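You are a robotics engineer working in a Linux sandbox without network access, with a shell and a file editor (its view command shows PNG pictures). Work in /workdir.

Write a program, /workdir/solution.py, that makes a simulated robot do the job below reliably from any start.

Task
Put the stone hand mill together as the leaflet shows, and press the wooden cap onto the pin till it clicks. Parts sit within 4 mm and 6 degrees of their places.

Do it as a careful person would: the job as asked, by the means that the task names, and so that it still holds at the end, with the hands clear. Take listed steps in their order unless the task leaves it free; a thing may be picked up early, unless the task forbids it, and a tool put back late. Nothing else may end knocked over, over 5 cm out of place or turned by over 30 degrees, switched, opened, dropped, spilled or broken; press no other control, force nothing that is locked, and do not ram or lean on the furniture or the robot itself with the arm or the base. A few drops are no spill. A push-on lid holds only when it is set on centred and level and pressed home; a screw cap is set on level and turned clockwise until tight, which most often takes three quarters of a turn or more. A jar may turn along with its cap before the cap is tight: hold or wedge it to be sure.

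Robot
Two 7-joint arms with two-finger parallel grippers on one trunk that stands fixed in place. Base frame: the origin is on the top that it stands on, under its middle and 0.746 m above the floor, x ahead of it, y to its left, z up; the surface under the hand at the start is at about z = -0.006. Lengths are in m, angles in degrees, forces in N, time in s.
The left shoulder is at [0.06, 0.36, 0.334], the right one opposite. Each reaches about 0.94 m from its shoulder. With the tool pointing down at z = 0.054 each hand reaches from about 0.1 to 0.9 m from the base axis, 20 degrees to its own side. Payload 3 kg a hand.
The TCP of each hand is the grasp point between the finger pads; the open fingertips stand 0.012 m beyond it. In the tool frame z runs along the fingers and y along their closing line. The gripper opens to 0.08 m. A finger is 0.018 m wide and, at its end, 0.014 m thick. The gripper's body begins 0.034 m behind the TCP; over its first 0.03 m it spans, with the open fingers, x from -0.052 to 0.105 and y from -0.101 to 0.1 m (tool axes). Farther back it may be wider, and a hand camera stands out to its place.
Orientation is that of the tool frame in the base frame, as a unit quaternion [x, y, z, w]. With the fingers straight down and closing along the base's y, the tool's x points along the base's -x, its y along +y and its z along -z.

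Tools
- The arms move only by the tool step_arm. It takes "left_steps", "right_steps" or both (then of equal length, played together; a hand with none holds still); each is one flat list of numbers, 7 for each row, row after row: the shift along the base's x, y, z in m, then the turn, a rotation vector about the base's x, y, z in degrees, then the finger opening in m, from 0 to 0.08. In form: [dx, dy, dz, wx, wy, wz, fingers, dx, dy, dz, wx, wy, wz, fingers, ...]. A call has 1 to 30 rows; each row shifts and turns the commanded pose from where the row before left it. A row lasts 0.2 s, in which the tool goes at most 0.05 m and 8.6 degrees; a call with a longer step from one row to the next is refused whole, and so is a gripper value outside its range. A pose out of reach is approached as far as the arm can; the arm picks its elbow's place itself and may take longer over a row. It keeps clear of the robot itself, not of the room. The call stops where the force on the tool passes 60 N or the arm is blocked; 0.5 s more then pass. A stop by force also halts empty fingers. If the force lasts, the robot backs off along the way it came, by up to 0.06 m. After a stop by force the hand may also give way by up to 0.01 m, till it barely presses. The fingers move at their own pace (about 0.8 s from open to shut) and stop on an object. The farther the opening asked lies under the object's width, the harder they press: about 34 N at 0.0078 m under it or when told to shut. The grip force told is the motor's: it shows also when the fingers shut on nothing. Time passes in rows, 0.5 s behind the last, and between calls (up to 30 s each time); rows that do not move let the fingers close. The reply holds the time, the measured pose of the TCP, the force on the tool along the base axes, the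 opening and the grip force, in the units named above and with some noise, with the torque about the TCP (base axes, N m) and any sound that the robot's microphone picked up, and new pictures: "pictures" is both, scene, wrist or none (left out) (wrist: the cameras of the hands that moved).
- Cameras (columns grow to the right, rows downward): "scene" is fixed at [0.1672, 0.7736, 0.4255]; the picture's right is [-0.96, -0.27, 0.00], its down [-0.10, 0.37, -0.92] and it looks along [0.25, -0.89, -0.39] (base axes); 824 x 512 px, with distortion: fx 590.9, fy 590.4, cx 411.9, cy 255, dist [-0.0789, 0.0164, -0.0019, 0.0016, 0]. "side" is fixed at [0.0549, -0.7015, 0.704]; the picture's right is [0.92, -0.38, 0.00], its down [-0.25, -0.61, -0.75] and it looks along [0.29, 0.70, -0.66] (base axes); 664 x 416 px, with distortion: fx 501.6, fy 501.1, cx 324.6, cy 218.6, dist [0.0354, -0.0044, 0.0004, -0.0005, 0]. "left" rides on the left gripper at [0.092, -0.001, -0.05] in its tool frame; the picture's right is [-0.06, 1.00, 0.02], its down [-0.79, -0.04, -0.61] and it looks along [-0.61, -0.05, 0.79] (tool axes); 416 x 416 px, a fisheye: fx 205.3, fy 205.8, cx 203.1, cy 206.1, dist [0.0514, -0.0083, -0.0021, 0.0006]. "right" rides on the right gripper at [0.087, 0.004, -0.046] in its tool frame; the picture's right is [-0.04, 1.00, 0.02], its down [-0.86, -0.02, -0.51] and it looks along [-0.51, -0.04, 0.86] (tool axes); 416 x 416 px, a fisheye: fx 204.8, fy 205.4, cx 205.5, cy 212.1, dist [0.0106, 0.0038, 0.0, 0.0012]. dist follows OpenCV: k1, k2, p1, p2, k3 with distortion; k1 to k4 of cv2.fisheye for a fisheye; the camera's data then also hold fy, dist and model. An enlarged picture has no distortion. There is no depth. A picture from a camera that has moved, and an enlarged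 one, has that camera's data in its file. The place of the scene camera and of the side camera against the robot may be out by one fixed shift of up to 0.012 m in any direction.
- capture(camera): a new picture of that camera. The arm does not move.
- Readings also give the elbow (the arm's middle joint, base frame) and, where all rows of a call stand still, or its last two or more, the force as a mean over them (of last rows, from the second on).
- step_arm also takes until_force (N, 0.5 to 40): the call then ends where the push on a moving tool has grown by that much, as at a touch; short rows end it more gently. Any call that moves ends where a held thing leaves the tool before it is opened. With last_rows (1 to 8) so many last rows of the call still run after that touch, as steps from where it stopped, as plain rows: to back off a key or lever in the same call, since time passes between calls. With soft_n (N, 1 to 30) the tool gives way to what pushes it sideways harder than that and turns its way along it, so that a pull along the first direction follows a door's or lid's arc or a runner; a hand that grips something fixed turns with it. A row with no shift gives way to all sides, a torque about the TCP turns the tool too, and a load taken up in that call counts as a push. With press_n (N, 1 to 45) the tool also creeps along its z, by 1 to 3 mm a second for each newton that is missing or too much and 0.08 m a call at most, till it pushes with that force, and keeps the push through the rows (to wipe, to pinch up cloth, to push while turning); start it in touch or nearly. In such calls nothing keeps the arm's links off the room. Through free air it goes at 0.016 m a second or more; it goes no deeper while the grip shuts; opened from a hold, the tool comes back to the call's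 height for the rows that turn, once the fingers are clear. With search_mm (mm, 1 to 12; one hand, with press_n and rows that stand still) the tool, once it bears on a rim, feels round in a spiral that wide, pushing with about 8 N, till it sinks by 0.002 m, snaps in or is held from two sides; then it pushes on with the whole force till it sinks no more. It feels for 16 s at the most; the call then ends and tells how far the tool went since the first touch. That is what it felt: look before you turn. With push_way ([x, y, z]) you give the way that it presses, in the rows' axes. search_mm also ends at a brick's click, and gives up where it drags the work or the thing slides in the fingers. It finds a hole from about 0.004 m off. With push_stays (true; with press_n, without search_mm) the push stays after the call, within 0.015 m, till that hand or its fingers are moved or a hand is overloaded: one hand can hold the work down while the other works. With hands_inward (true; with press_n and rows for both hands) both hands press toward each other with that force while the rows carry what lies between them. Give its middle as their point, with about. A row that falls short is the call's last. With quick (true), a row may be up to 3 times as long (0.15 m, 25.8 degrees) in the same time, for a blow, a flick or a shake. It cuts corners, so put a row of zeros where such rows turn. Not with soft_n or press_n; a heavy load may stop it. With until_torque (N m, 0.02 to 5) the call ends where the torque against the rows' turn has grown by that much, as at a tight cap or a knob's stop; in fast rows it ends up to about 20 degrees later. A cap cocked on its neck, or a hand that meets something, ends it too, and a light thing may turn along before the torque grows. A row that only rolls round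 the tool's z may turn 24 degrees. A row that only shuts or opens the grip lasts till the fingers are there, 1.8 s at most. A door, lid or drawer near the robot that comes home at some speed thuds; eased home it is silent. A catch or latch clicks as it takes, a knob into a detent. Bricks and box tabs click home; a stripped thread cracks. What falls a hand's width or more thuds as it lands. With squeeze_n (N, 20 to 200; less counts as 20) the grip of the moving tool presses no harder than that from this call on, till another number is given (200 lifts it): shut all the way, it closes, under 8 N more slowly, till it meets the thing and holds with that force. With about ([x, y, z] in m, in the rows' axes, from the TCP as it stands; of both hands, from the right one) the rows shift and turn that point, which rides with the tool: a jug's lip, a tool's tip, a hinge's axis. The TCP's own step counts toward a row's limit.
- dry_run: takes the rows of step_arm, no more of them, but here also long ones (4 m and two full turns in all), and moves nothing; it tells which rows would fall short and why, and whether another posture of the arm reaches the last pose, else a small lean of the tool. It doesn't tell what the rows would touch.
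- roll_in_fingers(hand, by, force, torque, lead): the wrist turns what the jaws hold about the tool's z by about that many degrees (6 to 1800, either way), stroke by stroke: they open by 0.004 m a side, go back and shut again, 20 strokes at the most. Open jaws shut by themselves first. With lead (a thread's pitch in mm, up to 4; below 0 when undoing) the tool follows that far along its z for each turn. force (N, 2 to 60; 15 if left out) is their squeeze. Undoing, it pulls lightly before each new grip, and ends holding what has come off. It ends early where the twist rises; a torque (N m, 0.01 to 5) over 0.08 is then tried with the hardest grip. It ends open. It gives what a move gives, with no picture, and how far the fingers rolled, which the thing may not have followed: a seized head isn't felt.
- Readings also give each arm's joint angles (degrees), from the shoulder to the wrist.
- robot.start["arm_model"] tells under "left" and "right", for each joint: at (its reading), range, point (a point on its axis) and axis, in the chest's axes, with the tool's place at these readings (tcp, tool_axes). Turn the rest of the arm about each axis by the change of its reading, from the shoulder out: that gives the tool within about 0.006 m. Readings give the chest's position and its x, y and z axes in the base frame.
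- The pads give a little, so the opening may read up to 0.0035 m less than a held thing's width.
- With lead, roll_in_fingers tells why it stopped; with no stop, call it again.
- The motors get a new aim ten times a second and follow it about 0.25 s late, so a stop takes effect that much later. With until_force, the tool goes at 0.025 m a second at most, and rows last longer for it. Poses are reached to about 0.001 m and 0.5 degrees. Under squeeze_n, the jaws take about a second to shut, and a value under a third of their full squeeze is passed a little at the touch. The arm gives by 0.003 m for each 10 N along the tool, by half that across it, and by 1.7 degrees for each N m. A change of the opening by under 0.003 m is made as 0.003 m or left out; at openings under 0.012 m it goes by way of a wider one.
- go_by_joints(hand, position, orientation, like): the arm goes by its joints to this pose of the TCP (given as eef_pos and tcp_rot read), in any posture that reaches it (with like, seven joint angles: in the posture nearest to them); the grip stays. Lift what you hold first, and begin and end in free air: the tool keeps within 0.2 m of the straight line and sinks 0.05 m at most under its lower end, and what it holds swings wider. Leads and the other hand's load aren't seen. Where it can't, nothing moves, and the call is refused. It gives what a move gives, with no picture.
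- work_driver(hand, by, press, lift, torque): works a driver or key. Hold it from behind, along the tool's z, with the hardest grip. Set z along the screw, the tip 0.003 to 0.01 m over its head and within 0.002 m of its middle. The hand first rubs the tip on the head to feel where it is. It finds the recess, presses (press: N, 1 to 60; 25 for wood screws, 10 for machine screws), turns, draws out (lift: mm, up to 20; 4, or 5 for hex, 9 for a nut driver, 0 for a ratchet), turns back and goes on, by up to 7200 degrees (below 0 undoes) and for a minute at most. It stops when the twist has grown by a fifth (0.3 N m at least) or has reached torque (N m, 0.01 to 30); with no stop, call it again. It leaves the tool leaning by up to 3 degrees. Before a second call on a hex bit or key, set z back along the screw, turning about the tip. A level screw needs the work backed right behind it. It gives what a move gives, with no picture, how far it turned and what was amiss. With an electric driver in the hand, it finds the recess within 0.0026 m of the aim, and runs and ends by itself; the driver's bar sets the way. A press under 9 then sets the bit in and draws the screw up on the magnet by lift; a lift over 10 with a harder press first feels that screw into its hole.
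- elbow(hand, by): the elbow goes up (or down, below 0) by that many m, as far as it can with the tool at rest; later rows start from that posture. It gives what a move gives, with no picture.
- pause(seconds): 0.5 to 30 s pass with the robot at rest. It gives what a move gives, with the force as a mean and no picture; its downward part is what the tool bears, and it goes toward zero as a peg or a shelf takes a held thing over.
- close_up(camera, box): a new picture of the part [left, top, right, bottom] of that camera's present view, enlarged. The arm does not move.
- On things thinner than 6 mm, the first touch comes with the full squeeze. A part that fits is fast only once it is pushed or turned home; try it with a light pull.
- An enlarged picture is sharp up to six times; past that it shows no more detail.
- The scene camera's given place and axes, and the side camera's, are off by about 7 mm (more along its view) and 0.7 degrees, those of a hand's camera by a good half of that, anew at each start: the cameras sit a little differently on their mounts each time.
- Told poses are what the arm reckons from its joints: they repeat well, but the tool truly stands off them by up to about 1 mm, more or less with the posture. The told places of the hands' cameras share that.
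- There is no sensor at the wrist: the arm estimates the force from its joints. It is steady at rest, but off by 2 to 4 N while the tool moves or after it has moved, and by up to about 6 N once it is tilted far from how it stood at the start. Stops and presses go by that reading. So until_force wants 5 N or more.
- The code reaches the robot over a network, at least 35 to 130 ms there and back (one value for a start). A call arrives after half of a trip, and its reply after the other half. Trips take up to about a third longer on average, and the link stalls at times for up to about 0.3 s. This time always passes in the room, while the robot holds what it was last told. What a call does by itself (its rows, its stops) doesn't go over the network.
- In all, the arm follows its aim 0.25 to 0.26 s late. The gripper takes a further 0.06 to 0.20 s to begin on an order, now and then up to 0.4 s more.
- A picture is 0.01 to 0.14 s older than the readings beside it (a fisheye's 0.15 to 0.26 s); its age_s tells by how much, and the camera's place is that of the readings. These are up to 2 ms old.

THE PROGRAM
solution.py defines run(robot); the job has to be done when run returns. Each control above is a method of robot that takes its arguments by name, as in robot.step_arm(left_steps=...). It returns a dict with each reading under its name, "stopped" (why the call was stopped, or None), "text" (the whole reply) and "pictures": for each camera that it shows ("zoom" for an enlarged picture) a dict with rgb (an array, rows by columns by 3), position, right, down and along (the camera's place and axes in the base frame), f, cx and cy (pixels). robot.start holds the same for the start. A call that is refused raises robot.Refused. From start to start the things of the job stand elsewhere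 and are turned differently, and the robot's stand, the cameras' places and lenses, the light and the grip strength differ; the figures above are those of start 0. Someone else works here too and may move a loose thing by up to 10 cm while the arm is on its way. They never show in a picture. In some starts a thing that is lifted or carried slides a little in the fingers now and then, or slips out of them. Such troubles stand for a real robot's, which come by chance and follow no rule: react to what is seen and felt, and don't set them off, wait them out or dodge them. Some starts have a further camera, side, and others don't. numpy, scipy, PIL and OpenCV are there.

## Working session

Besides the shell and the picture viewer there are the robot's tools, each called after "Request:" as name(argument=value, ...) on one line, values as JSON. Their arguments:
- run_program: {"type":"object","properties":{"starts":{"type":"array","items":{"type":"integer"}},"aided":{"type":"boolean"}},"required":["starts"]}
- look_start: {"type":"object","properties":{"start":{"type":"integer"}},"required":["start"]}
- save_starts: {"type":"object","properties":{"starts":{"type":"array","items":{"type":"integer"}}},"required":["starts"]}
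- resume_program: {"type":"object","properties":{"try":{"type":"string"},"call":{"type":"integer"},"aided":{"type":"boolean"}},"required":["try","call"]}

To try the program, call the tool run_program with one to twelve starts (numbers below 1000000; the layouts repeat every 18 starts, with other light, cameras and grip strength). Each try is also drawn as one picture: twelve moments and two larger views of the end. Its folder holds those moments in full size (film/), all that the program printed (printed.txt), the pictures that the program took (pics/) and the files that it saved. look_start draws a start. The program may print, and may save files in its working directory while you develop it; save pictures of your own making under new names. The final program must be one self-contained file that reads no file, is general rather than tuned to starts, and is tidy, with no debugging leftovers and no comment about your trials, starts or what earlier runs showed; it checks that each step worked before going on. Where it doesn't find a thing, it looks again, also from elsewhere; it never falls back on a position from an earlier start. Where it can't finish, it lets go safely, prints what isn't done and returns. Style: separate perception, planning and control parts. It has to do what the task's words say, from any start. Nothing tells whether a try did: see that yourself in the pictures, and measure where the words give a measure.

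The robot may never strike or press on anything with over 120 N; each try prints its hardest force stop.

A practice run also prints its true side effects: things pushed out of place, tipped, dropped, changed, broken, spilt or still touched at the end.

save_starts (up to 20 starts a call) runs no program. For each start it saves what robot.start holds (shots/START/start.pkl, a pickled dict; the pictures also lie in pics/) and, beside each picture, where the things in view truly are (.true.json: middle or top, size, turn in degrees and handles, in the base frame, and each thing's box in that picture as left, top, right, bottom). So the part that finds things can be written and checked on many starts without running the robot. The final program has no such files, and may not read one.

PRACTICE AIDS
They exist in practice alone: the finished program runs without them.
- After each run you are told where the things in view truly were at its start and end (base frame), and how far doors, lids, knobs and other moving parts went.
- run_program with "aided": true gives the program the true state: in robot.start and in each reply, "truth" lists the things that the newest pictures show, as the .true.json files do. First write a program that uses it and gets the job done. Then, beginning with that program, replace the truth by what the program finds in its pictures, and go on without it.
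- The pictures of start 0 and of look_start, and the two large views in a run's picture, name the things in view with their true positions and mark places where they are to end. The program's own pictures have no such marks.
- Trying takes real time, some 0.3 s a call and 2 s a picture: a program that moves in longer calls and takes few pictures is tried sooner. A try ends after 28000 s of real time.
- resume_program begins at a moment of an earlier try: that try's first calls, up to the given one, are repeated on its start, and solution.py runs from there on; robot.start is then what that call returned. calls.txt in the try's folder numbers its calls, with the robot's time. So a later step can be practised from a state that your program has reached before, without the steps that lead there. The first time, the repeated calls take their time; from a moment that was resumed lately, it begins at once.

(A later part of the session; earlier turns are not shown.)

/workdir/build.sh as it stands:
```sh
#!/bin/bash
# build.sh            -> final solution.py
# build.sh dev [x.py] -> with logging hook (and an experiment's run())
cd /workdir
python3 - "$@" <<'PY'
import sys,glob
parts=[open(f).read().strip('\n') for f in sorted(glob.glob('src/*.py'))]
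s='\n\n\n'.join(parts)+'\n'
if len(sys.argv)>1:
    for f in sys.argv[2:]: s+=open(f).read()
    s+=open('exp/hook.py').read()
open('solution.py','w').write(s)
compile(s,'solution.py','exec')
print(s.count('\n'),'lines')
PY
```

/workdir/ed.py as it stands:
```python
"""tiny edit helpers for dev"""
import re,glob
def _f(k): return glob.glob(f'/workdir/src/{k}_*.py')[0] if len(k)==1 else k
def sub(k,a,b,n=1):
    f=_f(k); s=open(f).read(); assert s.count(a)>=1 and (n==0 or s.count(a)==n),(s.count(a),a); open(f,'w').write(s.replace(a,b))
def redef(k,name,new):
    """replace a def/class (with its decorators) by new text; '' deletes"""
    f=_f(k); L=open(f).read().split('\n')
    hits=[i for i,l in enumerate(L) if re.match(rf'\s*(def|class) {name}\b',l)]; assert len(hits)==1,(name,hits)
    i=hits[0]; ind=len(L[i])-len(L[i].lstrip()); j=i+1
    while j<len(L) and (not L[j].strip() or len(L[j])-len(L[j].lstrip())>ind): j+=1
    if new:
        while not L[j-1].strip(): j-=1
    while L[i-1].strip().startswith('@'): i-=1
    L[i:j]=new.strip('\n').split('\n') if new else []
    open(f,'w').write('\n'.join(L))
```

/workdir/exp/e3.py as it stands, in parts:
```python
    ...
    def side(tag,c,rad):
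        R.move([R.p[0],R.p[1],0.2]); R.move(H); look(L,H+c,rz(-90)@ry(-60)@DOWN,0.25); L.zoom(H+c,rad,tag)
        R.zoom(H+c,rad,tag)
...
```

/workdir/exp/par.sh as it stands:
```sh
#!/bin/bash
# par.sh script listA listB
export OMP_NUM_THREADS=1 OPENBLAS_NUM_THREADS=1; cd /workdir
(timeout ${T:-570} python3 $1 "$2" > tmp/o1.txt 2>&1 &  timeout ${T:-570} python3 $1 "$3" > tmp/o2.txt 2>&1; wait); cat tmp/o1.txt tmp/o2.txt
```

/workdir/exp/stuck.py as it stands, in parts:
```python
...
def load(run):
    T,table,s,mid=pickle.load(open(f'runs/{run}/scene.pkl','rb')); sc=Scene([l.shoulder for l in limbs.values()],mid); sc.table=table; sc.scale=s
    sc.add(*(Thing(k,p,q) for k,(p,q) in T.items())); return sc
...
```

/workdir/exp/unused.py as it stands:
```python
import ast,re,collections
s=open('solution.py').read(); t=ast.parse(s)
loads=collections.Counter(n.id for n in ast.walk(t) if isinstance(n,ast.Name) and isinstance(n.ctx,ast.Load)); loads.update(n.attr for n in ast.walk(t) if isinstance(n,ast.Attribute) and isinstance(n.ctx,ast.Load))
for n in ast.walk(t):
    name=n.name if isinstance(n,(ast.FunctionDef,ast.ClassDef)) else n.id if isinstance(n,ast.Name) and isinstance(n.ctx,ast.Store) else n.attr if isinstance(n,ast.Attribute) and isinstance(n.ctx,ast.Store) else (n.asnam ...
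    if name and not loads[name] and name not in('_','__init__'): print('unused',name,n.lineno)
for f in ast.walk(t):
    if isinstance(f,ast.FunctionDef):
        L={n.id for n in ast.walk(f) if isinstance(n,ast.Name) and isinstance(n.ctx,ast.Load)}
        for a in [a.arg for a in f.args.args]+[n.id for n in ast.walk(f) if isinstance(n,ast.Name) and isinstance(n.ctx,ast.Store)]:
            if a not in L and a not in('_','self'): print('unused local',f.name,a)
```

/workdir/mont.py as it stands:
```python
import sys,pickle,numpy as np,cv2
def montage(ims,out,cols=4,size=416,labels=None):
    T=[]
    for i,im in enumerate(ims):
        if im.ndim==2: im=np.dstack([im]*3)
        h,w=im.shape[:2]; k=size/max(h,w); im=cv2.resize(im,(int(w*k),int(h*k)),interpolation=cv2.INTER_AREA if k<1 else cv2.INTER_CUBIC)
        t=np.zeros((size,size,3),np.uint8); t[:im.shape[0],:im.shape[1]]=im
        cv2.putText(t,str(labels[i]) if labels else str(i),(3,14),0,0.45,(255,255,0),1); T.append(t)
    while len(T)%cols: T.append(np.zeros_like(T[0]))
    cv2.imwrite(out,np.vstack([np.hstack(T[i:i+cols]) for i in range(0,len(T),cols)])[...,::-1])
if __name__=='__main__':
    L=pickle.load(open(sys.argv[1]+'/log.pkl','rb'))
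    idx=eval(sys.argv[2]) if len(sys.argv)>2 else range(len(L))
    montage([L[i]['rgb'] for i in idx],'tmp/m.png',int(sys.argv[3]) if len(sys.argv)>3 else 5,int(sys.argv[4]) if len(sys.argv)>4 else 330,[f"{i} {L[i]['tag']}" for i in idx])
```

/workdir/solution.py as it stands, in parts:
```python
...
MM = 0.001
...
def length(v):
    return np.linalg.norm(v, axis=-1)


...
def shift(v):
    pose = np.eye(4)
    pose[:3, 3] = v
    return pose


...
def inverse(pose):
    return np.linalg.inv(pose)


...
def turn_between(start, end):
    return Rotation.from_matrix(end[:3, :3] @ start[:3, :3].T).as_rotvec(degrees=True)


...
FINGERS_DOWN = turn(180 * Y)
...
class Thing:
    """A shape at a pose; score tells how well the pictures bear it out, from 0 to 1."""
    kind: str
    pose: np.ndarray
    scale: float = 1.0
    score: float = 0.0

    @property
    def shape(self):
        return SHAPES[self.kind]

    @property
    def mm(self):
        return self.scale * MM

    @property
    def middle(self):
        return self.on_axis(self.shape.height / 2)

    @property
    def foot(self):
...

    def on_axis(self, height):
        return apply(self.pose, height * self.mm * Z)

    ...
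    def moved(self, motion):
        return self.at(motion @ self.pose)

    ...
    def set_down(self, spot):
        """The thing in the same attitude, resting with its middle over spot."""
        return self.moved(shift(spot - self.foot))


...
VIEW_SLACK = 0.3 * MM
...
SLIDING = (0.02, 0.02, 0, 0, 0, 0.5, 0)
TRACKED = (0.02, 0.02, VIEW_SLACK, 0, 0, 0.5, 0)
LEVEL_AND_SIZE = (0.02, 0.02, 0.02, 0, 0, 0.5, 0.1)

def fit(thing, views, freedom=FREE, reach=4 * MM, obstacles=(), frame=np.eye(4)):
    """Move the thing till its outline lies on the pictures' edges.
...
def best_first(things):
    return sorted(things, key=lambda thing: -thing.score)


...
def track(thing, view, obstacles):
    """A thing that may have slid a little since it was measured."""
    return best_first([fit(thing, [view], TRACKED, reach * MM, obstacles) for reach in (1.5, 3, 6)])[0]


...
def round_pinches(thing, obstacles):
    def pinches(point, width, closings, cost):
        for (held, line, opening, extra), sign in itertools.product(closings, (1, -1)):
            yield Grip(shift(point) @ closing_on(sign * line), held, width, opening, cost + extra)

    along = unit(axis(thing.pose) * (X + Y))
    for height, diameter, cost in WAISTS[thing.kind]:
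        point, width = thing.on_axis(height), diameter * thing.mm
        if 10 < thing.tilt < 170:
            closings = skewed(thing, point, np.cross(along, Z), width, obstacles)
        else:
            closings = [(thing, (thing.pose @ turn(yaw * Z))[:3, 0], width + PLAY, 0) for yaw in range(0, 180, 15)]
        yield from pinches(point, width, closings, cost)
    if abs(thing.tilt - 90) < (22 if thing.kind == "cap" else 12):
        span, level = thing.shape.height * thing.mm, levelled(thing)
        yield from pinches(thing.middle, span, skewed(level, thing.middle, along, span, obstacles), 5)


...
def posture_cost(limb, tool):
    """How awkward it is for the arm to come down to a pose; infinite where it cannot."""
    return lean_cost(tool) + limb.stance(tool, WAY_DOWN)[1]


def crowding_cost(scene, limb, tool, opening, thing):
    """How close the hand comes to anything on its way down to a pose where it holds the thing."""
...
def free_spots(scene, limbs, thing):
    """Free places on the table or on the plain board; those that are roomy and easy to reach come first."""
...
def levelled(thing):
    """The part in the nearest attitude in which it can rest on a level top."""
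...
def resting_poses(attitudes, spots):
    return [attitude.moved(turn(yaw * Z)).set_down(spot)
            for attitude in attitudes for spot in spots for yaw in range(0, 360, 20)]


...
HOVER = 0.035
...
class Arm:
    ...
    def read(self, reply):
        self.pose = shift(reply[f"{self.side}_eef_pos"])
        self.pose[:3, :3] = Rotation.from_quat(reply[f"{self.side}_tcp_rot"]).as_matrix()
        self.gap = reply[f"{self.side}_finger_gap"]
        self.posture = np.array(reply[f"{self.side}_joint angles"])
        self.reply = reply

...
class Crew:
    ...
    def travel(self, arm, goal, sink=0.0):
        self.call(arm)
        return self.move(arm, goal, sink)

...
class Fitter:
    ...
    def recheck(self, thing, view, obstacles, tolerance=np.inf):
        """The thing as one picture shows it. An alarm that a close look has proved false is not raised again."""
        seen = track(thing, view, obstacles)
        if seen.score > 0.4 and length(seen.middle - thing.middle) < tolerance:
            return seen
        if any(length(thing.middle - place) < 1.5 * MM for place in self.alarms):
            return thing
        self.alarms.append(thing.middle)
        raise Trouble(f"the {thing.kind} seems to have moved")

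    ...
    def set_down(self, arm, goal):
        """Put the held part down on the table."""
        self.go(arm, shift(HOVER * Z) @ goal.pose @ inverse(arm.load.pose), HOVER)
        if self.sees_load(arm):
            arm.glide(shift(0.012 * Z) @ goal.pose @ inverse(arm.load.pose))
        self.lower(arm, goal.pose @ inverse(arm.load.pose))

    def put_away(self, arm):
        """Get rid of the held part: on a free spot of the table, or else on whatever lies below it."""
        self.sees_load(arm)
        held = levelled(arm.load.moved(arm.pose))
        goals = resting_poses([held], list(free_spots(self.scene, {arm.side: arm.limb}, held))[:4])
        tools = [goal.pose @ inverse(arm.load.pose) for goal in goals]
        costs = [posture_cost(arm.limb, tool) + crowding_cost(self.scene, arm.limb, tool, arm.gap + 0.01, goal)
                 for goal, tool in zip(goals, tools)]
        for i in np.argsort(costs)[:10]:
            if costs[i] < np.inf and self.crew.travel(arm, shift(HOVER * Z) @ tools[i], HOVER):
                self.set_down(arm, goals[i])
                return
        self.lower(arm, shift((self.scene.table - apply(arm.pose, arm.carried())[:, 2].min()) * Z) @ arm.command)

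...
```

```bash
cd /workdir && cat > tmp/e13.py <<'E'
exec(open('ed.py').read())
sub('a','''    def on_axis(self, height):''','''    @property
    def has_heading(self):
        """A round thing that stands on end has none: it looks the same from every side."""
        return type(self.shape) is not Turned or 10 < self.tilt < 170

    def on_axis(self, height):''')
sub('b','''TRACKED = (0.02, 0.02, VIEW_SLACK, 0, 0, 0.5, 0)
''','')
sub('c','''    return best_first([fit(thing, [view], TRACKED, reach * MM, obstacles) for reach in (1.5, 3, 6)])[0]''',
'''    freedom = (0.02, 0.02, VIEW_SLACK, 0, 0, 0.5 * thing.has_heading, 0)
    return best_first([fit(thing, [view], freedom, reach * MM, obstacles) for reach in (1.5, 3, 6)])[0]''')
sub('d','''        if 10 < thing.tilt < 170:
            closings''','''        if thing.has_heading:
            closings''')
sub('f','''        if seen.score > 0.4 and length(seen.middle - thing.middle) < tolerance:
            return seen''','''        slide, swivel = length(seen.middle - thing.middle), length(turn_between(thing.pose, seen.pose))
        if seen.score > 0.4 and slide < tolerance and swivel < 12:
            return seen''')
sub('f','''        held = levelled(arm.load.moved(arm.pose))
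        goals = resting_poses([held], list(free_spots(self.scene, {arm.side: arm.limb}, held))[:4])
        tools = [goal.pose @ inverse(arm.load.pose) for goal in goals]
        costs = [posture_cost(arm.limb, tool) + crowding_cost(self.scene, arm.limb, tool, arm.gap + 0.01, goal)
                 for goal, tool in zip(goals, tools)]
        for i in np.argsort(costs)[:10]:
            if costs[i] < np.inf and self.crew.travel(arm, shift(HOVER * Z) @ tools[i], HOVER):
                self.set_down(arm, goals[i])
                return
''','''        for held in [levelled(arm.load.moved(pose)) for pose in (arm.pose, FINGERS_DOWN)]:
            goals = resting_poses([held], list(free_spots(self.scene, {arm.side: arm.limb}, held))[:4])
            tools = [goal.pose @ inverse(arm.load.pose) for goal in goals]
            costs = [posture_cost(arm.limb, tool) + crowding_cost(self.scene, arm.limb, tool, arm.gap + 0.01, goal)
                     for goal, tool in zip(goals, tools)]
            for i in np.argsort(costs)[:10]:
                if costs[i] < np.inf and self.crew.travel(arm, shift(HOVER * Z) @ tools[i], HOVER):
                    self.set_down(arm, goals[i])
                    return
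''')
E
python3 tmp/e13.py && ./build.sh && python3 -c "import solution" && awk 'length>120{print FILENAME":"FNR}' src/*.py; python3 exp/unused.py; diff tmp/final_v12.py solution.py; grep -n TRACKED exp/*.py | head; timeout 500 exp/par.sh exp/mock.py "range(0,9,2)" "range(9,18,2)" 2>&1 | tail -30
```

```text
2319 lines
unused run 2315
357a358,362
>     @property
>     def has_heading(self):
>         """A round thing that stands on end has none: it looks the same from every side."""
>         return type(self.shape) is not Turned or 10 < self.tilt < 170
> 
626d630
< TRACKED = (0.02, 0.02, VIEW_SLACK, 0, 0, 0.5, 0)
852c856,857
<     return best_first([fit(thing, [view], TRACKED, reach * MM, obstacles) for reach in (1.5, 3, 6)])[0]
---
>     freedom = (0.02, 0.02, VIEW_SLACK, 0, 0, 0.5 * thing.has_heading, 0)
>     return best_first([fit(thing, [view], freedom, reach * MM, obstacles) for reach in (1.5, 3, 6)])[0]
1322c1327
<         if 10 < thing.tilt < 170:
---
>         if thing.has_heading:
1692c1697
<         if self.load and self.gap < self.load_gap / 2:
---
>         if self.load and self.has_lost_load():
1695a1701,1706
>     def has_lost_load(self):
>         """Whether the fingers have shut on nothing; where the robot tells of a loss, they get the time for that."""
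>         if "left the tool" in self.reply["text"]:
>             self.gap = self.robot.pause(seconds=0.5)[f"{self.side}_finger_gap"]
>         return self.gap < self.load_gap / 2
> 
2017c2028,2029
<         if seen.score > 0.4 and length(seen.middle - thing.middle) < tolerance:
---
>         slide, swivel = length(seen.middle - thing.middle), length(turn_between(thing.pose, seen.pose))
>         if seen.score > 0.4 and slide < tolerance and swivel < 12:
2103,2111c2115,2123
<         held = levelled(arm.load.moved(arm.pose))
<         goals = resting_poses([held], list(free_spots(self.scene, {arm.side: arm.limb}, held))[:4])
<         tools = [goal.pose @ inverse(arm.load.pose) for goal in goals]
<         costs = [posture_cost(arm.limb, tool) + crowding_cost(self.scene, arm.limb, tool, arm.gap + 0.01, goal)
<                  for goal, tool in zip(goals, tools)]
<         for i in np.argsort(costs)[:10]:
<             if costs[i] < np.inf and self.crew.travel(arm, shift(HOVER * Z) @ tools[i], HOVER):
<                 self.set_down(arm, goals[i])
<                 return
---
>         for held in [levelled(arm.load.moved(pose)) for pose in (arm.pose, FINGERS_DOWN)]:
>             goals = resting_poses([held], list(free_spots(self.scene, {arm.side: arm.limb}, held))[:4])
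>             tools = [goal.pose @ inverse(arm.load.pose) for goal in goals]
>             costs = [posture_cost(arm.limb, tool) + crowding_cost(self.scene, arm.limb, tool, arm.gap + 0.01, goal)
>                      for goal, tool in zip(goals, tools)]
>             for i in np.argsort(costs)[:10]:
>                 if costs[i] < np.inf and self.crew.travel(arm, shift(HOVER * Z) @ tools[i], HOVER):
>                     self.set_down(arm, goals[i])
>                     return
0 pL(12:1.0) sR(12:0.4) sR bR(25:0.8,1.0) bR(25:0.8,1.0) cR(0:1.0) hL(12:1.0) | Trouble: the pin seems to have moved. The mill is assembled. | [] 120p 341c 13s
2 pL(12:1.0) sR(12:0.4) sR bL(25:0.7,1.0) cL(0:1.0) hL(12:1.0) | The mill is assembled. | ['r edge@raise_hands', 'r edge@find_base/park'] 107p 301c 11s
4 pR(12:1.0) sR(12:0.4) sR bR(25:0.7,1.0) bR(25:0.8,1.0) cL(12:1.0) hL(12:1.0) | Trouble: the pin seems to have moved. The mill is assembled. | [] 120p 337c 20s
6 pL(12:1.0) sR(12:0.5) sR bR bR(25:0.8,1.0) bR(25:0.8,1.0) cL(12:1.0) hR(12:1.0) | Trouble: the pin seems to have moved. The mill is assembled. | [] 127p 371c 29s
8 pR(12:1.0) sR(12:0.4) sR bR(25:0.6,1.0) bR(25:0.8,1.0) cL(12:1.0) hL(12:1.0) | Trouble: the pin seems to have moved. The mill is assembled. | [] 120p 339c 26s
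9 pL(12:1.0) sR(12:0.4) sR bL bL(40:0.9,1.0) bL(40:0.9,1.0) cR(0:1.0) hR(12:1.0) | Trouble: the pin seems to have moved. The mill is assembled. | [] 127p 370c 21s
11 pR(12:1.0) sR(12:0.4) sR bR(25:0.8,1.0) bR(25:0.8,1.0) cL(12:1.0) hR(12:1.0) | Trouble: the pin seems to have moved. The mill is assembled. | [] 120p 339c 27s
13 pL(12:1.0) sR(12:0.4) sR bL(40:0.9,1.0) bL(40:0.9,1.0) cL(0:1.0) hL(12:1.0) | Trouble: the pin seems to have moved. The mill is assembled. | [] 120p 343c 19s
15 pL(12:1.0) sR(12:0.4) sR bL(40:0.9,1.0) bL(40:0.9,1.0) cL(0:1.0) hL(12:1.0) | Trouble: the pin seems to have moved. The mill is assembled. | [] 120p 342c 15s
17 pR(12:1.0) sL(12:0.4) sL bR bL(25:0.8,1.0) bL(25:0.8,1.0) cR(12:1.0) hL(0:1.0) | Trouble: the pin seems to have moved. The mill is assembled. | [] 127p 396c 25s
```

```bash
cd /workdir && grep -n "track" exp/mock.py | cut -c1-260; grep -n "def true\|def see" -A6 exp/mock.py | cut -c1-200 | head -30
```

```text
69:track=find_held=lambda t,v,o:true(t.kind,[v])
59:def true(kind,views=None):
60-    t=W.things[kind]
61-    if views is not None and sum(len(visible_outline(t,v,W.others(kind))[0])>=8 for v in views)<min(2,max(len(views),1)): return replace(t,score=0)
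62-    return replace(t,score=0.8)
63-overview=lambda v,s:[true('base'),true('leaflet')]
64-calibrate=lambda cam,v,c,r,k:W.things['base'].on_axis(BED_HEIGHT)[2]
65-measure_base=lambda f,v:true('base')
```

```bash
cd /workdir && rm -rf tmp/src_v13 && cp -r src tmp/src_v13 && cp solution.py tmp/final_v13.py && grep -c "trace" solution.py; head -30 solution.py
```

```text
0
"""Assemble the stone hand mill: pin, upper stone, bridge, cap (pressed till it clicks), handle.

Geometry:   poses, and the shapes of the parts and of the hand.
Perception: finds those shapes in the hand cameras' pictures and calibrates the cameras.
Planning:   chooses viewpoints, grips and routes that keep clear of everything.
Control:    drives the arms and carries out the steps, checking each one.

Poses are 4 x 4 matrices in the base frame, in metres. Shapes are written in millimetres
for a mill of nominal size; the size of the mill at hand is measured on its base.
"""
import heapq
import itertools
import re
from dataclasses import dataclass, replace
from functools import cached_property, lru_cache

import cv2
import numpy as np
from scipy.optimize import least_squares
from scipy.spatial.transform import Rotation

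# ======================================================================================
# Geometry
# ======================================================================================

MM = 0.001
X, Y, Z = np.eye(3)


def unit(v):
```

Request:
run_program(starts=[180,181,182,183,184,185,186,187,188,189,190,191])

```text
start 180: the program ran to its end; ended at 668 s after 437 calls; force stops 0; side effects: none; picture: runs/066_start180/film.png
truly, at the start (base frame, m): stone mill base middle [0.261, -0.005, 0.023], turned -85.0 degrees; steel pivot pin middle [0.331, -0.197, 0.036], turned 139.0 degrees; upper millstone middle [0.307, 0.229, 0.019], turned 143.0 degrees; wooden bridge middle [0.407, -0.369, 0.003], turned -65.0 degrees; wooden mill handle middle [0.267, -0.362, 0.039], turned 145.0 degrees; wooden pin cap middle [0.423, -0.252, 0.005], turned -35.0 degrees; hand mill leaflet middle [0.569, -0.028, 0.127], turned -86.0 degrees; square beech board middle [0.271, 0.211, -0.001], turned -92.0 degrees; beech socket board middle [0.289, -0.243, 0.006], turned -87.0 degrees
truly, at the end (base frame, m): stone mill base middle [0.262, -0.006, 0.023], turned -85.0 degrees; steel pivot pin middle [0.261, -0.005, 0.06], turned 152.0 degrees; upper millstone middle [0.261, -0.006, 0.06], turned 60.0 degrees; wooden bridge middle [0.261, -0.005, 0.074], turned 60.0 degrees; wooden mill handle middle [0.218, 0.02, 0.098], turned 57.0 degrees; wooden pin cap middle [0.261, -0.006, 0.095], turned -5.0 degrees
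The mill is assembled.

start 181: the program ran to its end; ended at 647 s after 428 calls; force stops 0; side effects: none; picture: runs/066_start181/film.png
truly, at the start (base frame, m): stone mill base middle [0.354, 0.097, 0.028], turned -105.0 degrees; steel pivot pin middle [0.352, -0.1, 0.042], turned -15.0 degrees; upper millstone middle [0.339, 0.367, 0.025], turned -6.0 degrees; wooden bridge middle [0.427, -0.207, 0.014], turned -144.0 degrees; wooden mill handle middle [0.25, -0.26, 0.045], turned -156.0 degrees; wooden pin cap middle [0.191, -0.254, 0.01], turned -56.0 degrees; hand mill leaflet middle [0.584, 0.128, 0.132], turned -91.0 degrees; square beech board middle [0.328, 0.329, 0.005], turned -87.0 degrees
truly, at the end (base frame, m): stone mill base middle [0.355, 0.097, 0.028], turned -105.0 degrees; steel pivot pin middle [0.355, 0.097, 0.066], turned 7.0 degrees; upper millstone middle [0.355, 0.097, 0.066], turned 74.0 degrees; wooden bridge middle [0.355, 0.096, 0.08], turned -105.0 degrees; wooden mill handle middle [0.307, 0.111, 0.105], turned -138.0 degrees; wooden pin cap middle [0.355, 0.097, 0.1], turned 83.0 degrees
The mill is assembled.

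start 182: the program ran to its end; ended at 679 s after 439 calls; force stops 0; side effects: none; picture: runs/066_start182/film.png
truly, at the start (base frame, m): stone mill base middle [0.313, 0.055, 0.024], turned -93.0 degrees; steel pivot pin middle [0.342, -0.153, 0.038], turned 14.0 degrees; upper millstone middle [0.347, 0.384, 0.018], turned 26.0 degrees; wooden bridge middle [0.218, -0.122, 0.013], turned -3.0 degrees; wooden mill handle middle [0.295, -0.314, 0.042], turned 152.0 degrees; wooden pin cap middle [0.18, -0.175, 0.004], turned -154.0 degrees; hand mill leaflet middle [0.558, 0.044, 0.125], turned -97.0 degrees; square beech board middle [0.334, 0.328, -0.003], turned -87.0 degrees
truly, at the end (base frame, m): stone mill base middle [0.313, 0.055, 0.024], turned -93.0 degrees; steel pivot pin middle [0.313, 0.055, 0.064], turned 14.0 degrees; upper millstone middle [0.313, 0.054, 0.064], turned 60.0 degrees; wooden bridge middle [0.313, 0.055, 0.08], turned -121.0 degrees; wooden mill handle middle [0.267, 0.082, 0.106], turned -173.0 degrees; wooden pin cap middle [0.313, 0.055, 0.103], turned -49.0 degrees
The mill is assembled.

start 183: the program ran to its end; ended at 781 s after 515 calls; force stops 0; side effects: none; picture: runs/066_start183/film.png
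truly, at the start (base frame, m): stone mill base middle [0.247, 0.014, 0.026], turned -81.0 degrees; steel pivot pin middle [0.346, -0.182, 0.039], turned 23.0 degrees; upper millstone middle [0.316, 0.283, 0.022], turned -88.0 degrees; wooden bridge middle [0.239, -0.354, 0.013], turned 130.0 degrees; wooden mill handle middle [0.394, -0.202, 0.042], turned -150.0 degrees; wooden pin cap middle [0.399, -0.316, 0.008], turned -78.0 degrees; hand mill leaflet middle [0.544, 0.009, 0.131], turned -90.0 degrees; square beech board middle [0.3, 0.255, 0.003], turned -96.0 degrees; beech socket board middle [0.292, -0.252, 0.009], turned -89.0 degrees
truly, at the end (base frame, m): stone mill base middle [0.247, 0.014, 0.026], turned -81.0 degrees; steel pivot pin middle [0.247, 0.014, 0.062], turned 11.0 degrees; upper millstone middle [0.247, 0.014, 0.062], turned -119.0 degrees; wooden bridge middle [0.247, 0.014, 0.075], turned 61.0 degrees; wooden mill handle middle [0.288, -0.009, 0.099], turned -130.0 degrees; wooden pin cap middle [0.247, 0.014, 0.095], turned 0.0 degrees
Trouble: the bridge slipped out of the fingers.
The mill is assembled.

start 184: the program ran to its end; ended at 984 s after 648 calls; force stops 0; side effects: none; picture: runs/066_start184/film.png
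truly, at the start (base frame, m): stone mill base middle [0.278, 0.12, 0.02], turned -84.0 degrees; steel pivot pin middle [0.279, -0.118, 0.034], turned -134.0 degrees; upper millstone middle [0.262, 0.374, 0.016], turned 72.0 degrees; wooden bridge middle [0.144, -0.076, 0.006], turned 141.0 degrees; wooden mill handle middle [0.224, -0.274, 0.037], turned -64.0 degrees; wooden pin cap middle [0.324, -0.164, 0.012], turned 93.0 degrees; hand mill leaflet middle [0.515, 0.085, 0.124], turned -92.0 degrees; square beech board middle [0.308, 0.359, -0.004], turned -64.0 degrees; beech socket board middle [0.245, -0.151, 0.003], turned -108.0 degrees
truly, at the end (base frame, m): stone mill base middle [0.278, 0.12, 0.02], turned -84.0 degrees; steel pivot pin middle [0.279, 0.12, 0.058], turned -123.0 degrees; upper millstone middle [0.279, 0.12, 0.058], turned 77.0 degrees; wooden bridge middle [0.279, 0.12, 0.072], turned 77.0 degrees; wooden mill handle middle [0.23, 0.131, 0.097], turned -94.0 degrees; wooden pin cap middle [0.279, 0.121, 0.093], turned 93.0 degrees
Trouble: the bridge seems to have moved.
Trouble: the cap slipped out of the fingers.
The mill is assembled.

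start 185: the program ran to its end; ended at 1004 s after 647 calls; force stops 0; side effects: none; picture: runs/066_start185/film.png
truly, at the start (base frame, m): stone mill base middle [0.276, 0.0, 0.028], turned -98.0 degrees; steel pivot pin middle [0.331, -0.194, 0.043], turned 146.0 degrees; upper millstone middle [0.248, 0.266, 0.024], turned 150.0 degrees; wooden bridge middle [0.414, -0.349, 0.008], turned -86.0 degrees; wooden mill handle middle [0.42, -0.226, 0.046], turned 100.0 degrees; wooden pin cap middle [0.345, -0.364, 0.009], turned -66.0 degrees; hand mill leaflet middle [0.53, 0.037, 0.13], turned -83.0 degrees; square beech board middle [0.264, 0.281, 0.002], turned -69.0 degrees; beech socket board middle [0.287, -0.246, 0.01], turned -85.0 degrees
truly, at the end (base frame, m): stone mill base middle [0.277, 0.0, 0.028], turned -98.0 degrees; steel pivot pin middle [0.277, 0.0, 0.068], turned 143.0 degrees; upper millstone middle [0.277, 0.0, 0.068], turned 57.0 degrees; wooden bridge middle [0.276, 0.0, 0.083], turned 57.0 degrees; wooden mill handle middle [0.232, 0.03, 0.11], turned 167.0 degrees; wooden pin cap middle [0.277, 0.0, 0.106], turned -56.0 degrees
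Trouble: the bridge slipped out of the fingers.
The mill is assembled.

start 186: the program ran to its end; ended at 1098 s after 617 calls; force stops 0; side effects: none; picture: runs/066_start186/film.png
truly, at the start (base frame, m): stone mill base middle [0.351, -0.027, 0.019], turned -92.0 degrees; steel pivot pin middle [0.375, -0.245, 0.032], turned -72.0 degrees; upper millstone middle [0.304, 0.245, 0.016], turned 127.0 degrees; wooden bridge middle [0.241, -0.388, 0.002], turned 96.0 degrees; wooden mill handle middle [0.435, -0.235, 0.035], turned -9.0 degrees; wooden pin cap middle [0.217, -0.265, 0.003], turned -156.0 degrees; hand mill leaflet middle [0.611, 0.006, 0.125], turned -85.0 degrees; beech socket board middle [0.337, -0.291, 0.004], turned -85.0 degrees; square beech board middle [0.28, 0.18, -0.003], turned -82.0 degrees
truly, at the end (base frame, m): stone mill base middle [0.351, -0.027, 0.019], turned -92.0 degrees; steel pivot pin middle [0.351, -0.027, 0.055], turned -85.0 degrees; upper millstone middle [0.351, -0.026, 0.055], turned 47.0 degrees; wooden bridge middle [0.351, -0.027, 0.068], turned 47.0 degrees; wooden mill handle middle [0.317, 0.006, 0.091], turned 10.0 degrees; wooden pin cap middle [0.352, -0.027, 0.088], turned 164.0 degrees
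The mill is assembled.

start 187: the program ran to its end; ended at 958 s after 599 calls; force stops 0; side effects: none; picture: runs/066_start187/film.png
truly, at the start (base frame, m): stone mill base middle [0.263, 0.066, 0.019], turned -112.0 degrees; steel pivot pin middle [0.278, -0.128, 0.033], turned 31.0 degrees; upper millstone middle [0.273, 0.354, 0.015], turned -180.0 degrees; wooden bridge middle [0.348, -0.098, 0.001], turned 100.0 degrees; wooden mill handle middle [0.237, -0.306, 0.036], turned 32.0 degrees; wooden pin cap middle [0.176, -0.109, 0.011], turned 7.0 degrees; hand mill leaflet middle [0.551, -0.003, 0.123], turned -96.0 degrees; square beech board middle [0.29, 0.33, -0.005], turned -99.0 degrees; beech socket board middle [0.235, -0.174, 0.003], turned -87.0 degrees
truly, at the end (base frame, m): stone mill base middle [0.263, 0.066, 0.019], turned -112.0 degrees; steel pivot pin middle [0.263, 0.066, 0.057], turned 44.0 degrees; upper millstone middle [0.264, 0.066, 0.057], turned -123.0 degrees; wooden bridge middle [0.263, 0.066, 0.071], turned 57.0 degrees; wooden mill handle middle [0.305, 0.04, 0.096], turned 7.0 degrees; wooden pin cap middle [0.263, 0.066, 0.091], turned -42.0 degrees
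Trouble: the bridge slipped out of the fingers.
The mill is assembled.

start 188: the program ran to its end; ended at 651 s after 422 calls; force stops 0; side effects: none; picture: runs/066_start188/film.png
truly, at the start (base frame, m): stone mill base middle [0.355, -0.033, 0.023], turned -94.0 degrees; steel pivot pin middle [0.404, -0.229, 0.038], turned 27.0 degrees; upper millstone middle [0.3, 0.205, 0.018], turned 104.0 degrees; wooden bridge middle [0.326, -0.417, 0.001], turned 170.0 degrees; wooden mill handle middle [0.279, -0.252, 0.052], turned 58.0 degrees; wooden pin cap middle [0.235, -0.361, 0.004], turned 167.0 degrees; hand mill leaflet middle [0.616, 0.004, 0.124], turned -84.0 degrees; beech socket board middle [0.362, -0.283, 0.005], turned -83.0 degrees
truly, at the end (base frame, m): stone mill base middle [0.357, -0.034, 0.023], turned -94.0 degrees; steel pivot pin middle [0.356, -0.034, 0.063], turned 38.0 degrees; upper millstone middle [0.356, -0.034, 0.064], turned 60.0 degrees; wooden bridge middle [0.356, -0.033, 0.079], turned -120.0 degrees; wooden mill handle middle [0.309, -0.008, 0.106], turned 93.0 degrees; wooden pin cap middle [0.356, -0.034, 0.101], turned -114.0 degrees
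The mill is assembled.

start 189: the program ran to its end; ended at 655 s after 424 calls; force stops 0; side effects: none; picture: runs/066_start189/film.png
truly, at the start (base frame, m): stone mill base middle [0.318, -0.003, 0.024], turned -79.0 degrees; steel pivot pin middle [0.367, -0.19, 0.039], turned 170.0 degrees; upper millstone middle [0.304, 0.253, 0.019], turned 149.0 degrees; wooden bridge middle [0.252, -0.366, 0.003], turned -167.0 degrees; wooden mill handle middle [0.394, -0.211, 0.053], turned -43.0 degrees; wooden pin cap middle [0.363, -0.377, 0.005], turned -162.0 degrees; hand mill leaflet middle [0.6, -0.007, 0.126], turned -91.0 degrees; beech socket board middle [0.315, -0.234, 0.006], turned -94.0 degrees; square beech board middle [0.282, 0.261, -0.002], turned -111.0 degrees
truly, at the end (base frame, m): stone mill base middle [0.32, -0.003, 0.024], turned -79.0 degrees; steel pivot pin middle [0.319, -0.003, 0.065], turned 156.0 degrees; upper millstone middle [0.319, -0.003, 0.065], turned 62.0 degrees; wooden bridge middle [0.319, -0.003, 0.08], turned 62.0 degrees; wooden mill handle middle [0.273, 0.022, 0.107], turned -14.0 degrees; wooden pin cap middle [0.319, -0.003, 0.103], turned -122.0 degrees
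The mill is assembled.

start 190: the program ran to its end; ended at 1421 s after 642 calls; force stops 0; side effects: none; picture: runs/066_start190/film.png
truly, at the start (base frame, m): stone mill base middle [0.312, -0.088, 0.026], turned -93.0 degrees; steel pivot pin middle [0.363, -0.265, 0.04], turned 126.0 degrees; upper millstone middle [0.358, 0.152, 0.021], turned -26.0 degrees; wooden bridge middle [0.316, -0.463, 0.006], turned -32.0 degrees; wooden mill handle middle [0.177, -0.255, 0.009], turned 81.0 degrees; wooden pin cap middle [0.387, -0.323, 0.018], turned -103.0 degrees; hand mill leaflet middle [0.603, -0.1, 0.129], turned -100.0 degrees; beech socket board middle [0.313, -0.307, 0.009], turned -95.0 degrees; square beech board middle [0.322, 0.14, 0.001], turned -96.0 degrees
truly, at the end (base frame, m): stone mill base middle [0.313, -0.088, 0.026], turned -93.0 degrees; steel pivot pin middle [0.312, -0.088, 0.065], turned 141.0 degrees; upper millstone middle [0.312, -0.088, 0.065], turned -59.0 degrees; wooden bridge middle [0.311, -0.088, 0.08], turned 121.0 degrees; wooden mill handle middle [0.177, -0.255, 0.009], turned 81.0 degrees; wooden pin cap middle [0.311, -0.275, 0.018], turned -98.0 degrees
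Trouble: the cap seems to have moved.
Trouble: there is no way to take hold of the cap.
Trouble: there is no way to take hold of the cap.
Trouble: there is no way to take hold of the cap.
Trouble: there is no way to take hold of the cap.
Trouble: there is no way to take hold of the cap.
Trouble: there is no way to take hold of the cap.
Trouble: there is no way to take hold of the cap.
Trouble: there is no way to take hold of the cap.
Trouble: there is no way to take hold of the cap.
Trouble: there is no way to take hold of the cap.
Trouble: there is no way to take hold of the cap.
Trouble: there is no way to take hold of the cap.
Trouble: there is no way to take hold of the cap.
Trouble: there is no way to take hold of the cap.
Trouble: there is no way to take hold of the cap.
Not done: the cap is not home.
Not done: the handle is not home.

start 191: the program ran to its end; ended at 664 s after 435 calls; force stops 0; side effects: none; picture: runs/066_start191/film.png
truly, at the start (base frame, m): stone mill base middle [0.294, 0.01, 0.023], turned -90.0 degrees; steel pivot pin middle [0.416, -0.241, 0.037], turned -62.0 degrees; upper millstone middle [0.301, 0.272, 0.019], turned -49.0 degrees; wooden bridge middle [0.421, -0.406, 0.009], turned -89.0 degrees; wooden mill handle middle [0.356, -0.317, 0.051], turned 125.0 degrees; wooden pin cap middle [0.199, -0.291, 0.005], turned 81.0 degrees; beech socket board middle [0.356, -0.268, 0.006], turned -111.0 degrees; hand mill leaflet middle [0.604, -0.012, 0.126], turned -90.0 degrees; square beech board middle [0.296, 0.273, -0.002], turned -74.0 degrees
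truly, at the end (base frame, m): stone mill base middle [0.294, 0.01, 0.023], turned -90.0 degrees; steel pivot pin middle [0.294, 0.01, 0.062], turned 12.0 degrees; upper millstone middle [0.293, 0.01, 0.062], turned -120.0 degrees; wooden bridge middle [0.294, 0.01, 0.077], turned 60.0 degrees; wooden mill handle middle [0.338, -0.017, 0.102], turned 156.0 degrees; wooden pin cap middle [0.294, 0.009, 0.099], turned 50.0 degrees
The mill is assembled.
```

View /workdir/runs/066_start190/film.png

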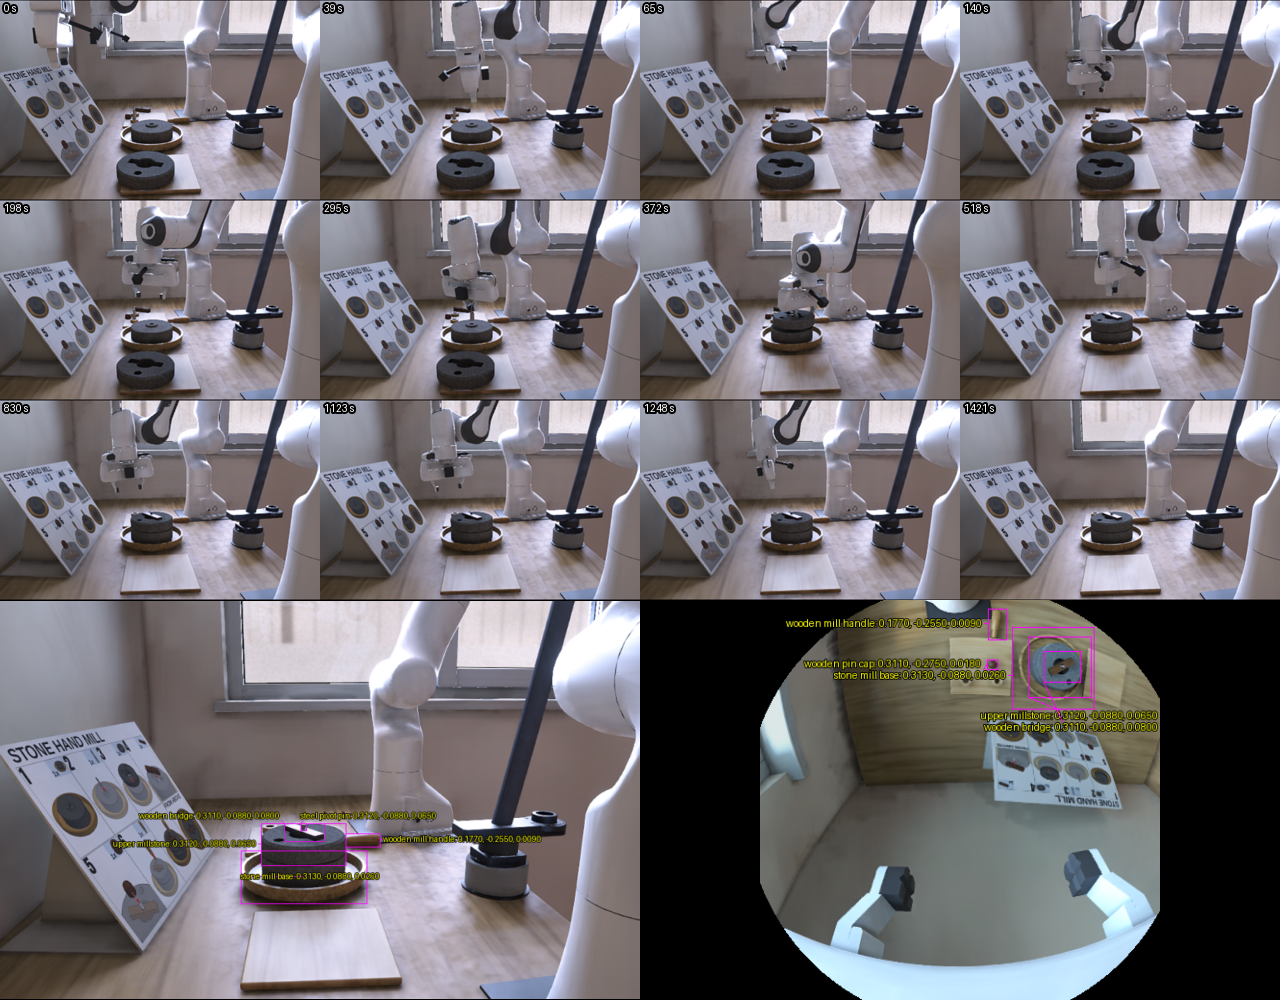

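```bash
cd /workdir && ls runs/066_start190/pics/*.png | xargs -n1 basename | sed 's/.png//' | tr '\n' ' ' | tail -c 2600; echo; cat exp/pics.py; cat exp/trace.py | head -70
```

```text
000_left 000_right 000_scene 000_side 001_right 002_left 012_right 016_right 020_zoom 023_zoom 027_zoom 032_zoom 036_zoom 041_zoom 046_right 050_right 053_right 058_right 063_right 066_right 072_zoom 076_zoom 080_zoom 086_zoom 090_zoom 093_zoom 097_zoom 100_zoom 104_zoom 109_zoom 112_zoom 116_zoom 123_zoom 127_zoom 131_zoom 135_zoom 139_zoom 142_zoom 148_left 152_left 156_left 161_left 165_left 168_left 172_zoom 175_zoom 179_zoom 189_zoom 194_zoom 199_zoom 204_zoom 207_zoom 219_zoom 221_zoom 224_zoom 226_zoom 229_zoom 231_zoom 240_zoom 245_zoom 251_zoom 256_zoom 258_zoom 270_zoom 272_zoom 275_zoom 277_zoom 281_zoom 283_zoom 288_zoom 293_zoom 303_zoom 308_zoom 311_zoom 321_zoom 325_zoom 330_zoom 337_zoom 339_zoom 342_zoom 352_zoom 355_zoom 358_zoom 364_zoom 369_zoom 372_zoom 375_zoom 379_zoom 382_zoom 385_zoom 391_zoom 394_zoom 397_zoom 401_zoom 404_zoom 408_zoom 414_zoom 417_zoom 420_zoom 424_zoom 427_zoom 430_zoom 436_zoom 439_zoom 442_zoom 446_zoom 449_zoom 452_zoom 458_zoom 461_zoom 464_zoom 468_zoom 471_zoom 474_zoom 480_zoom 483_zoom 486_zoom 490_zoom 493_zoom 496_zoom 502_zoom 505_zoom 508_zoom 511_zoom 514_zoom 517_zoom 523_zoom 526_zoom 529_zoom 533_zoom 536_zoom 539_zoom 545_zoom 548_zoom 551_zoom 555_zoom 558_zoom 561_zoom 567_zoom 570_zoom 573_zoom 576_zoom 579_zoom 582_zoom 588_zoom 591_zoom 594_zoom 598_zoom 601_zoom 604_zoom 610_zoom 613_zoom 616_zoom 620_zoom 623_zoom 626_zoom 631_zoom 635_zoom 639_zoom 643_zoom 646_zoom 649_zoom 654_zoom 657_zoom 660_zoom 664_zoom 667_zoom 670_zoom 675_zoom 678_zoom 682_zoom 686_zoom 689_zoom 693_zoom 
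# python3 exp/pics.py RUN first last [cols size] -> tmp/m.png
import sys,glob,os,cv2; sys.path.insert(0,'/workdir')
from mont import montage
F=sorted((int(os.path.basename(f).split('_')[0]),f) for f in glob.glob(f'/workdir/runs/{sys.argv[1]}/pics/*.png'))
F=[(n,f) for n,f in F if int(sys.argv[2])<=n<=int(sys.argv[3])]
montage([cv2.imread(f)[...,::-1].copy() for n,f in F],'/workdir/tmp/m.png',int(sys.argv[4]),int(sys.argv[5]),[str(n) for n,f in F])


# ---- dev trace ----
import re as _re, time as _time
np.set_printoptions(suppress=True, linewidth=200, precision=1)
_T = open('trace.txt', 'w')
_CLK = [0, 0]
def _say(*a): print(f'[{_CLK[0]:.0f}s c{_CLK[1]} p{len(_LOG) - 1}]', *a, file=_T, flush=True)
def _d(t):
    if isinstance(t, Thing): return f"{t.kind}({t.middle * 1e3} y{heading(t.pose[:3, 0]):.0f} t{t.tilt:.1f} q{t.score:.2f})"
    if isinstance(t, Plan): return f"Plan({t.side} cost {t.cost:.1f} grip {t.grip.cost:.1f} lean {angle_between(axis(t.grip.tool), -Z):.0f}>{angle_between(axis(t.end), -Z):.0f} {'final' if t.final else 'stage' if t.grip.width else f'DRAG{t.grip.opening}'} -> {_d(t.goal)})"
    if isinstance(t, Arm): return t.side
    if isinstance(t, list) and t and isinstance(t[0], Thing): return ' '.join(_d(x) for x in t)
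    if isinstance(t, (str, bool, np.bool_, float, type(None))): return str(t)
    return '.'
def _wrap(owner, name, before=False):
    f = owner[name] if isinstance(owner, dict) else getattr(owner, name)
    def g(*a, **k):
        if before: _say('>', name, *[x for x in map(_d, a) if x != '.'])
        t0 = _time.process_time(); r = f(*a, **k)
        if not before and not any(fr.name == 'identify' for fr in _tb.extract_stack()):
            _say(' ', name, _d(r), f'{_time.process_time() - t0:.1f}s')
            for x in a:
                for v in (x if isinstance(x, list) else [x]):
                    if isinstance(v, View) and isinstance(r, Thing): _LOG[v.index].setdefault('fits', []).append((r.kind, r.pose, r.scale, r.score))
        return r
    if isinstance(owner, dict): owner[name] = g
    else: setattr(owner, name, g)
for _n in ('identify', 'refine', 'candidates', 'measure_base', 'find_board', 'find_held', 'track'):
    if _n in globals(): _wrap(globals(), _n)
for _c in (Scout, Fitter):
    for _n in list(vars(_c)):
        if _n in ('workable', 'choose'): _wrap(_c, _n)
        elif not _n.startswith('_') and _n not in ('aim', 'go', 'way_in', 'close_views', 'confirm', 'check_load', 'inspect'): _wrap(_c, _n, True)
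_order = Arm.order
def _p(self, control, goal, **o):
    start = origin(self.command).copy(); t0 = self.reply['clock']
    try: _order(self, control, goal, **o)
    except self.robot.Refused as e: _say('!! refused', e); raise
    finally:
        r = self.reply; _CLK[0] = r['clock']; like = o.get('like')
        o = {k: v for k, v in o.items() if k in ('until_force', 'press_n', 'search_mm')}
        extra = ' '.join(l for l in r['text'].split('\n') if not l.startswith(('left', 'right', 'chest', 'clock', 'truth', 'stops so')))
        asked = (start if goal is None else origin(goal)) - start; err = origin(self.pose) - start - asked
        q = self.posture * self.limb.signs; sw = np.degrees(np.arcsin((turn(q[0] * Z) @ turn(q[1] * Y) @ turn(q[2] * Z))[2, 1]))
        if like: o = f'J {r["clock"] - t0:.1f}s dq {np.abs(self.posture - like).max():.0f} {np.round(self.posture).astype(int)}'
        _say('   ', self.side[0], o or '', 'ask', asked * 1e3, 'err', err * 1e3, 'z', round(self.pose[2, 3] * 1e3, 1), 'F', np.array(r[self.side + '_wrist_force']), 'gap', round(self.gap * 1e3, 1), f'SWIVEL {sw:.0f}' if abs(sw) > 18 else '', extra.replace('the force on the tool changed by as much as was asked', 'force').split('; the commanded')[0][:230])
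Arm.order = _p
_look = Arm.look
def _l(self, *a):
    v = _look(self, *a); _LOG[v.index]['arm_pose'] = self.pose; return v
Arm.look = _l
_ci = Crew.__init__
class _Counting:
    def __init__(s, r): s._r = r; s.q = {}
    def __getattr__(s, n):
        x = getattr(s._r, n)
        if n in ('start', 'Refused'): return x
        def g(**k):
            _CLK[1] += 1; r = x(**k)
            if n == 'dry_run' and 'fall short' in r['text']: _say('    dry:', r['text'][:5], r['text'].split('(', 1)[1][:110].replace('\n', ' '), s.q.get(r['text'].split()[0]))
            for sd in ('left', 'right'):
                if sd + '_joint angles' in r: s.q[sd] = np.round(r[sd + '_joint angles']).astype(int).tolist()
            return r
        return g
Crew.__init__ = lambda self, robot: _ci(self, _Counting(robot))
Trouble.__init__ = lambda self, m: (_say('!!', m), Exception.__init__(self, m))[1]
_rep = Job.report
def _report(self):
    _pickle.dump(({k: (t.pose, t.scale) for k, t in self.scene.things.items()}, self.scene.table, self.scene.scale, self.scene.midline), open('scene.pkl', 'wb')); _rep(self)
```

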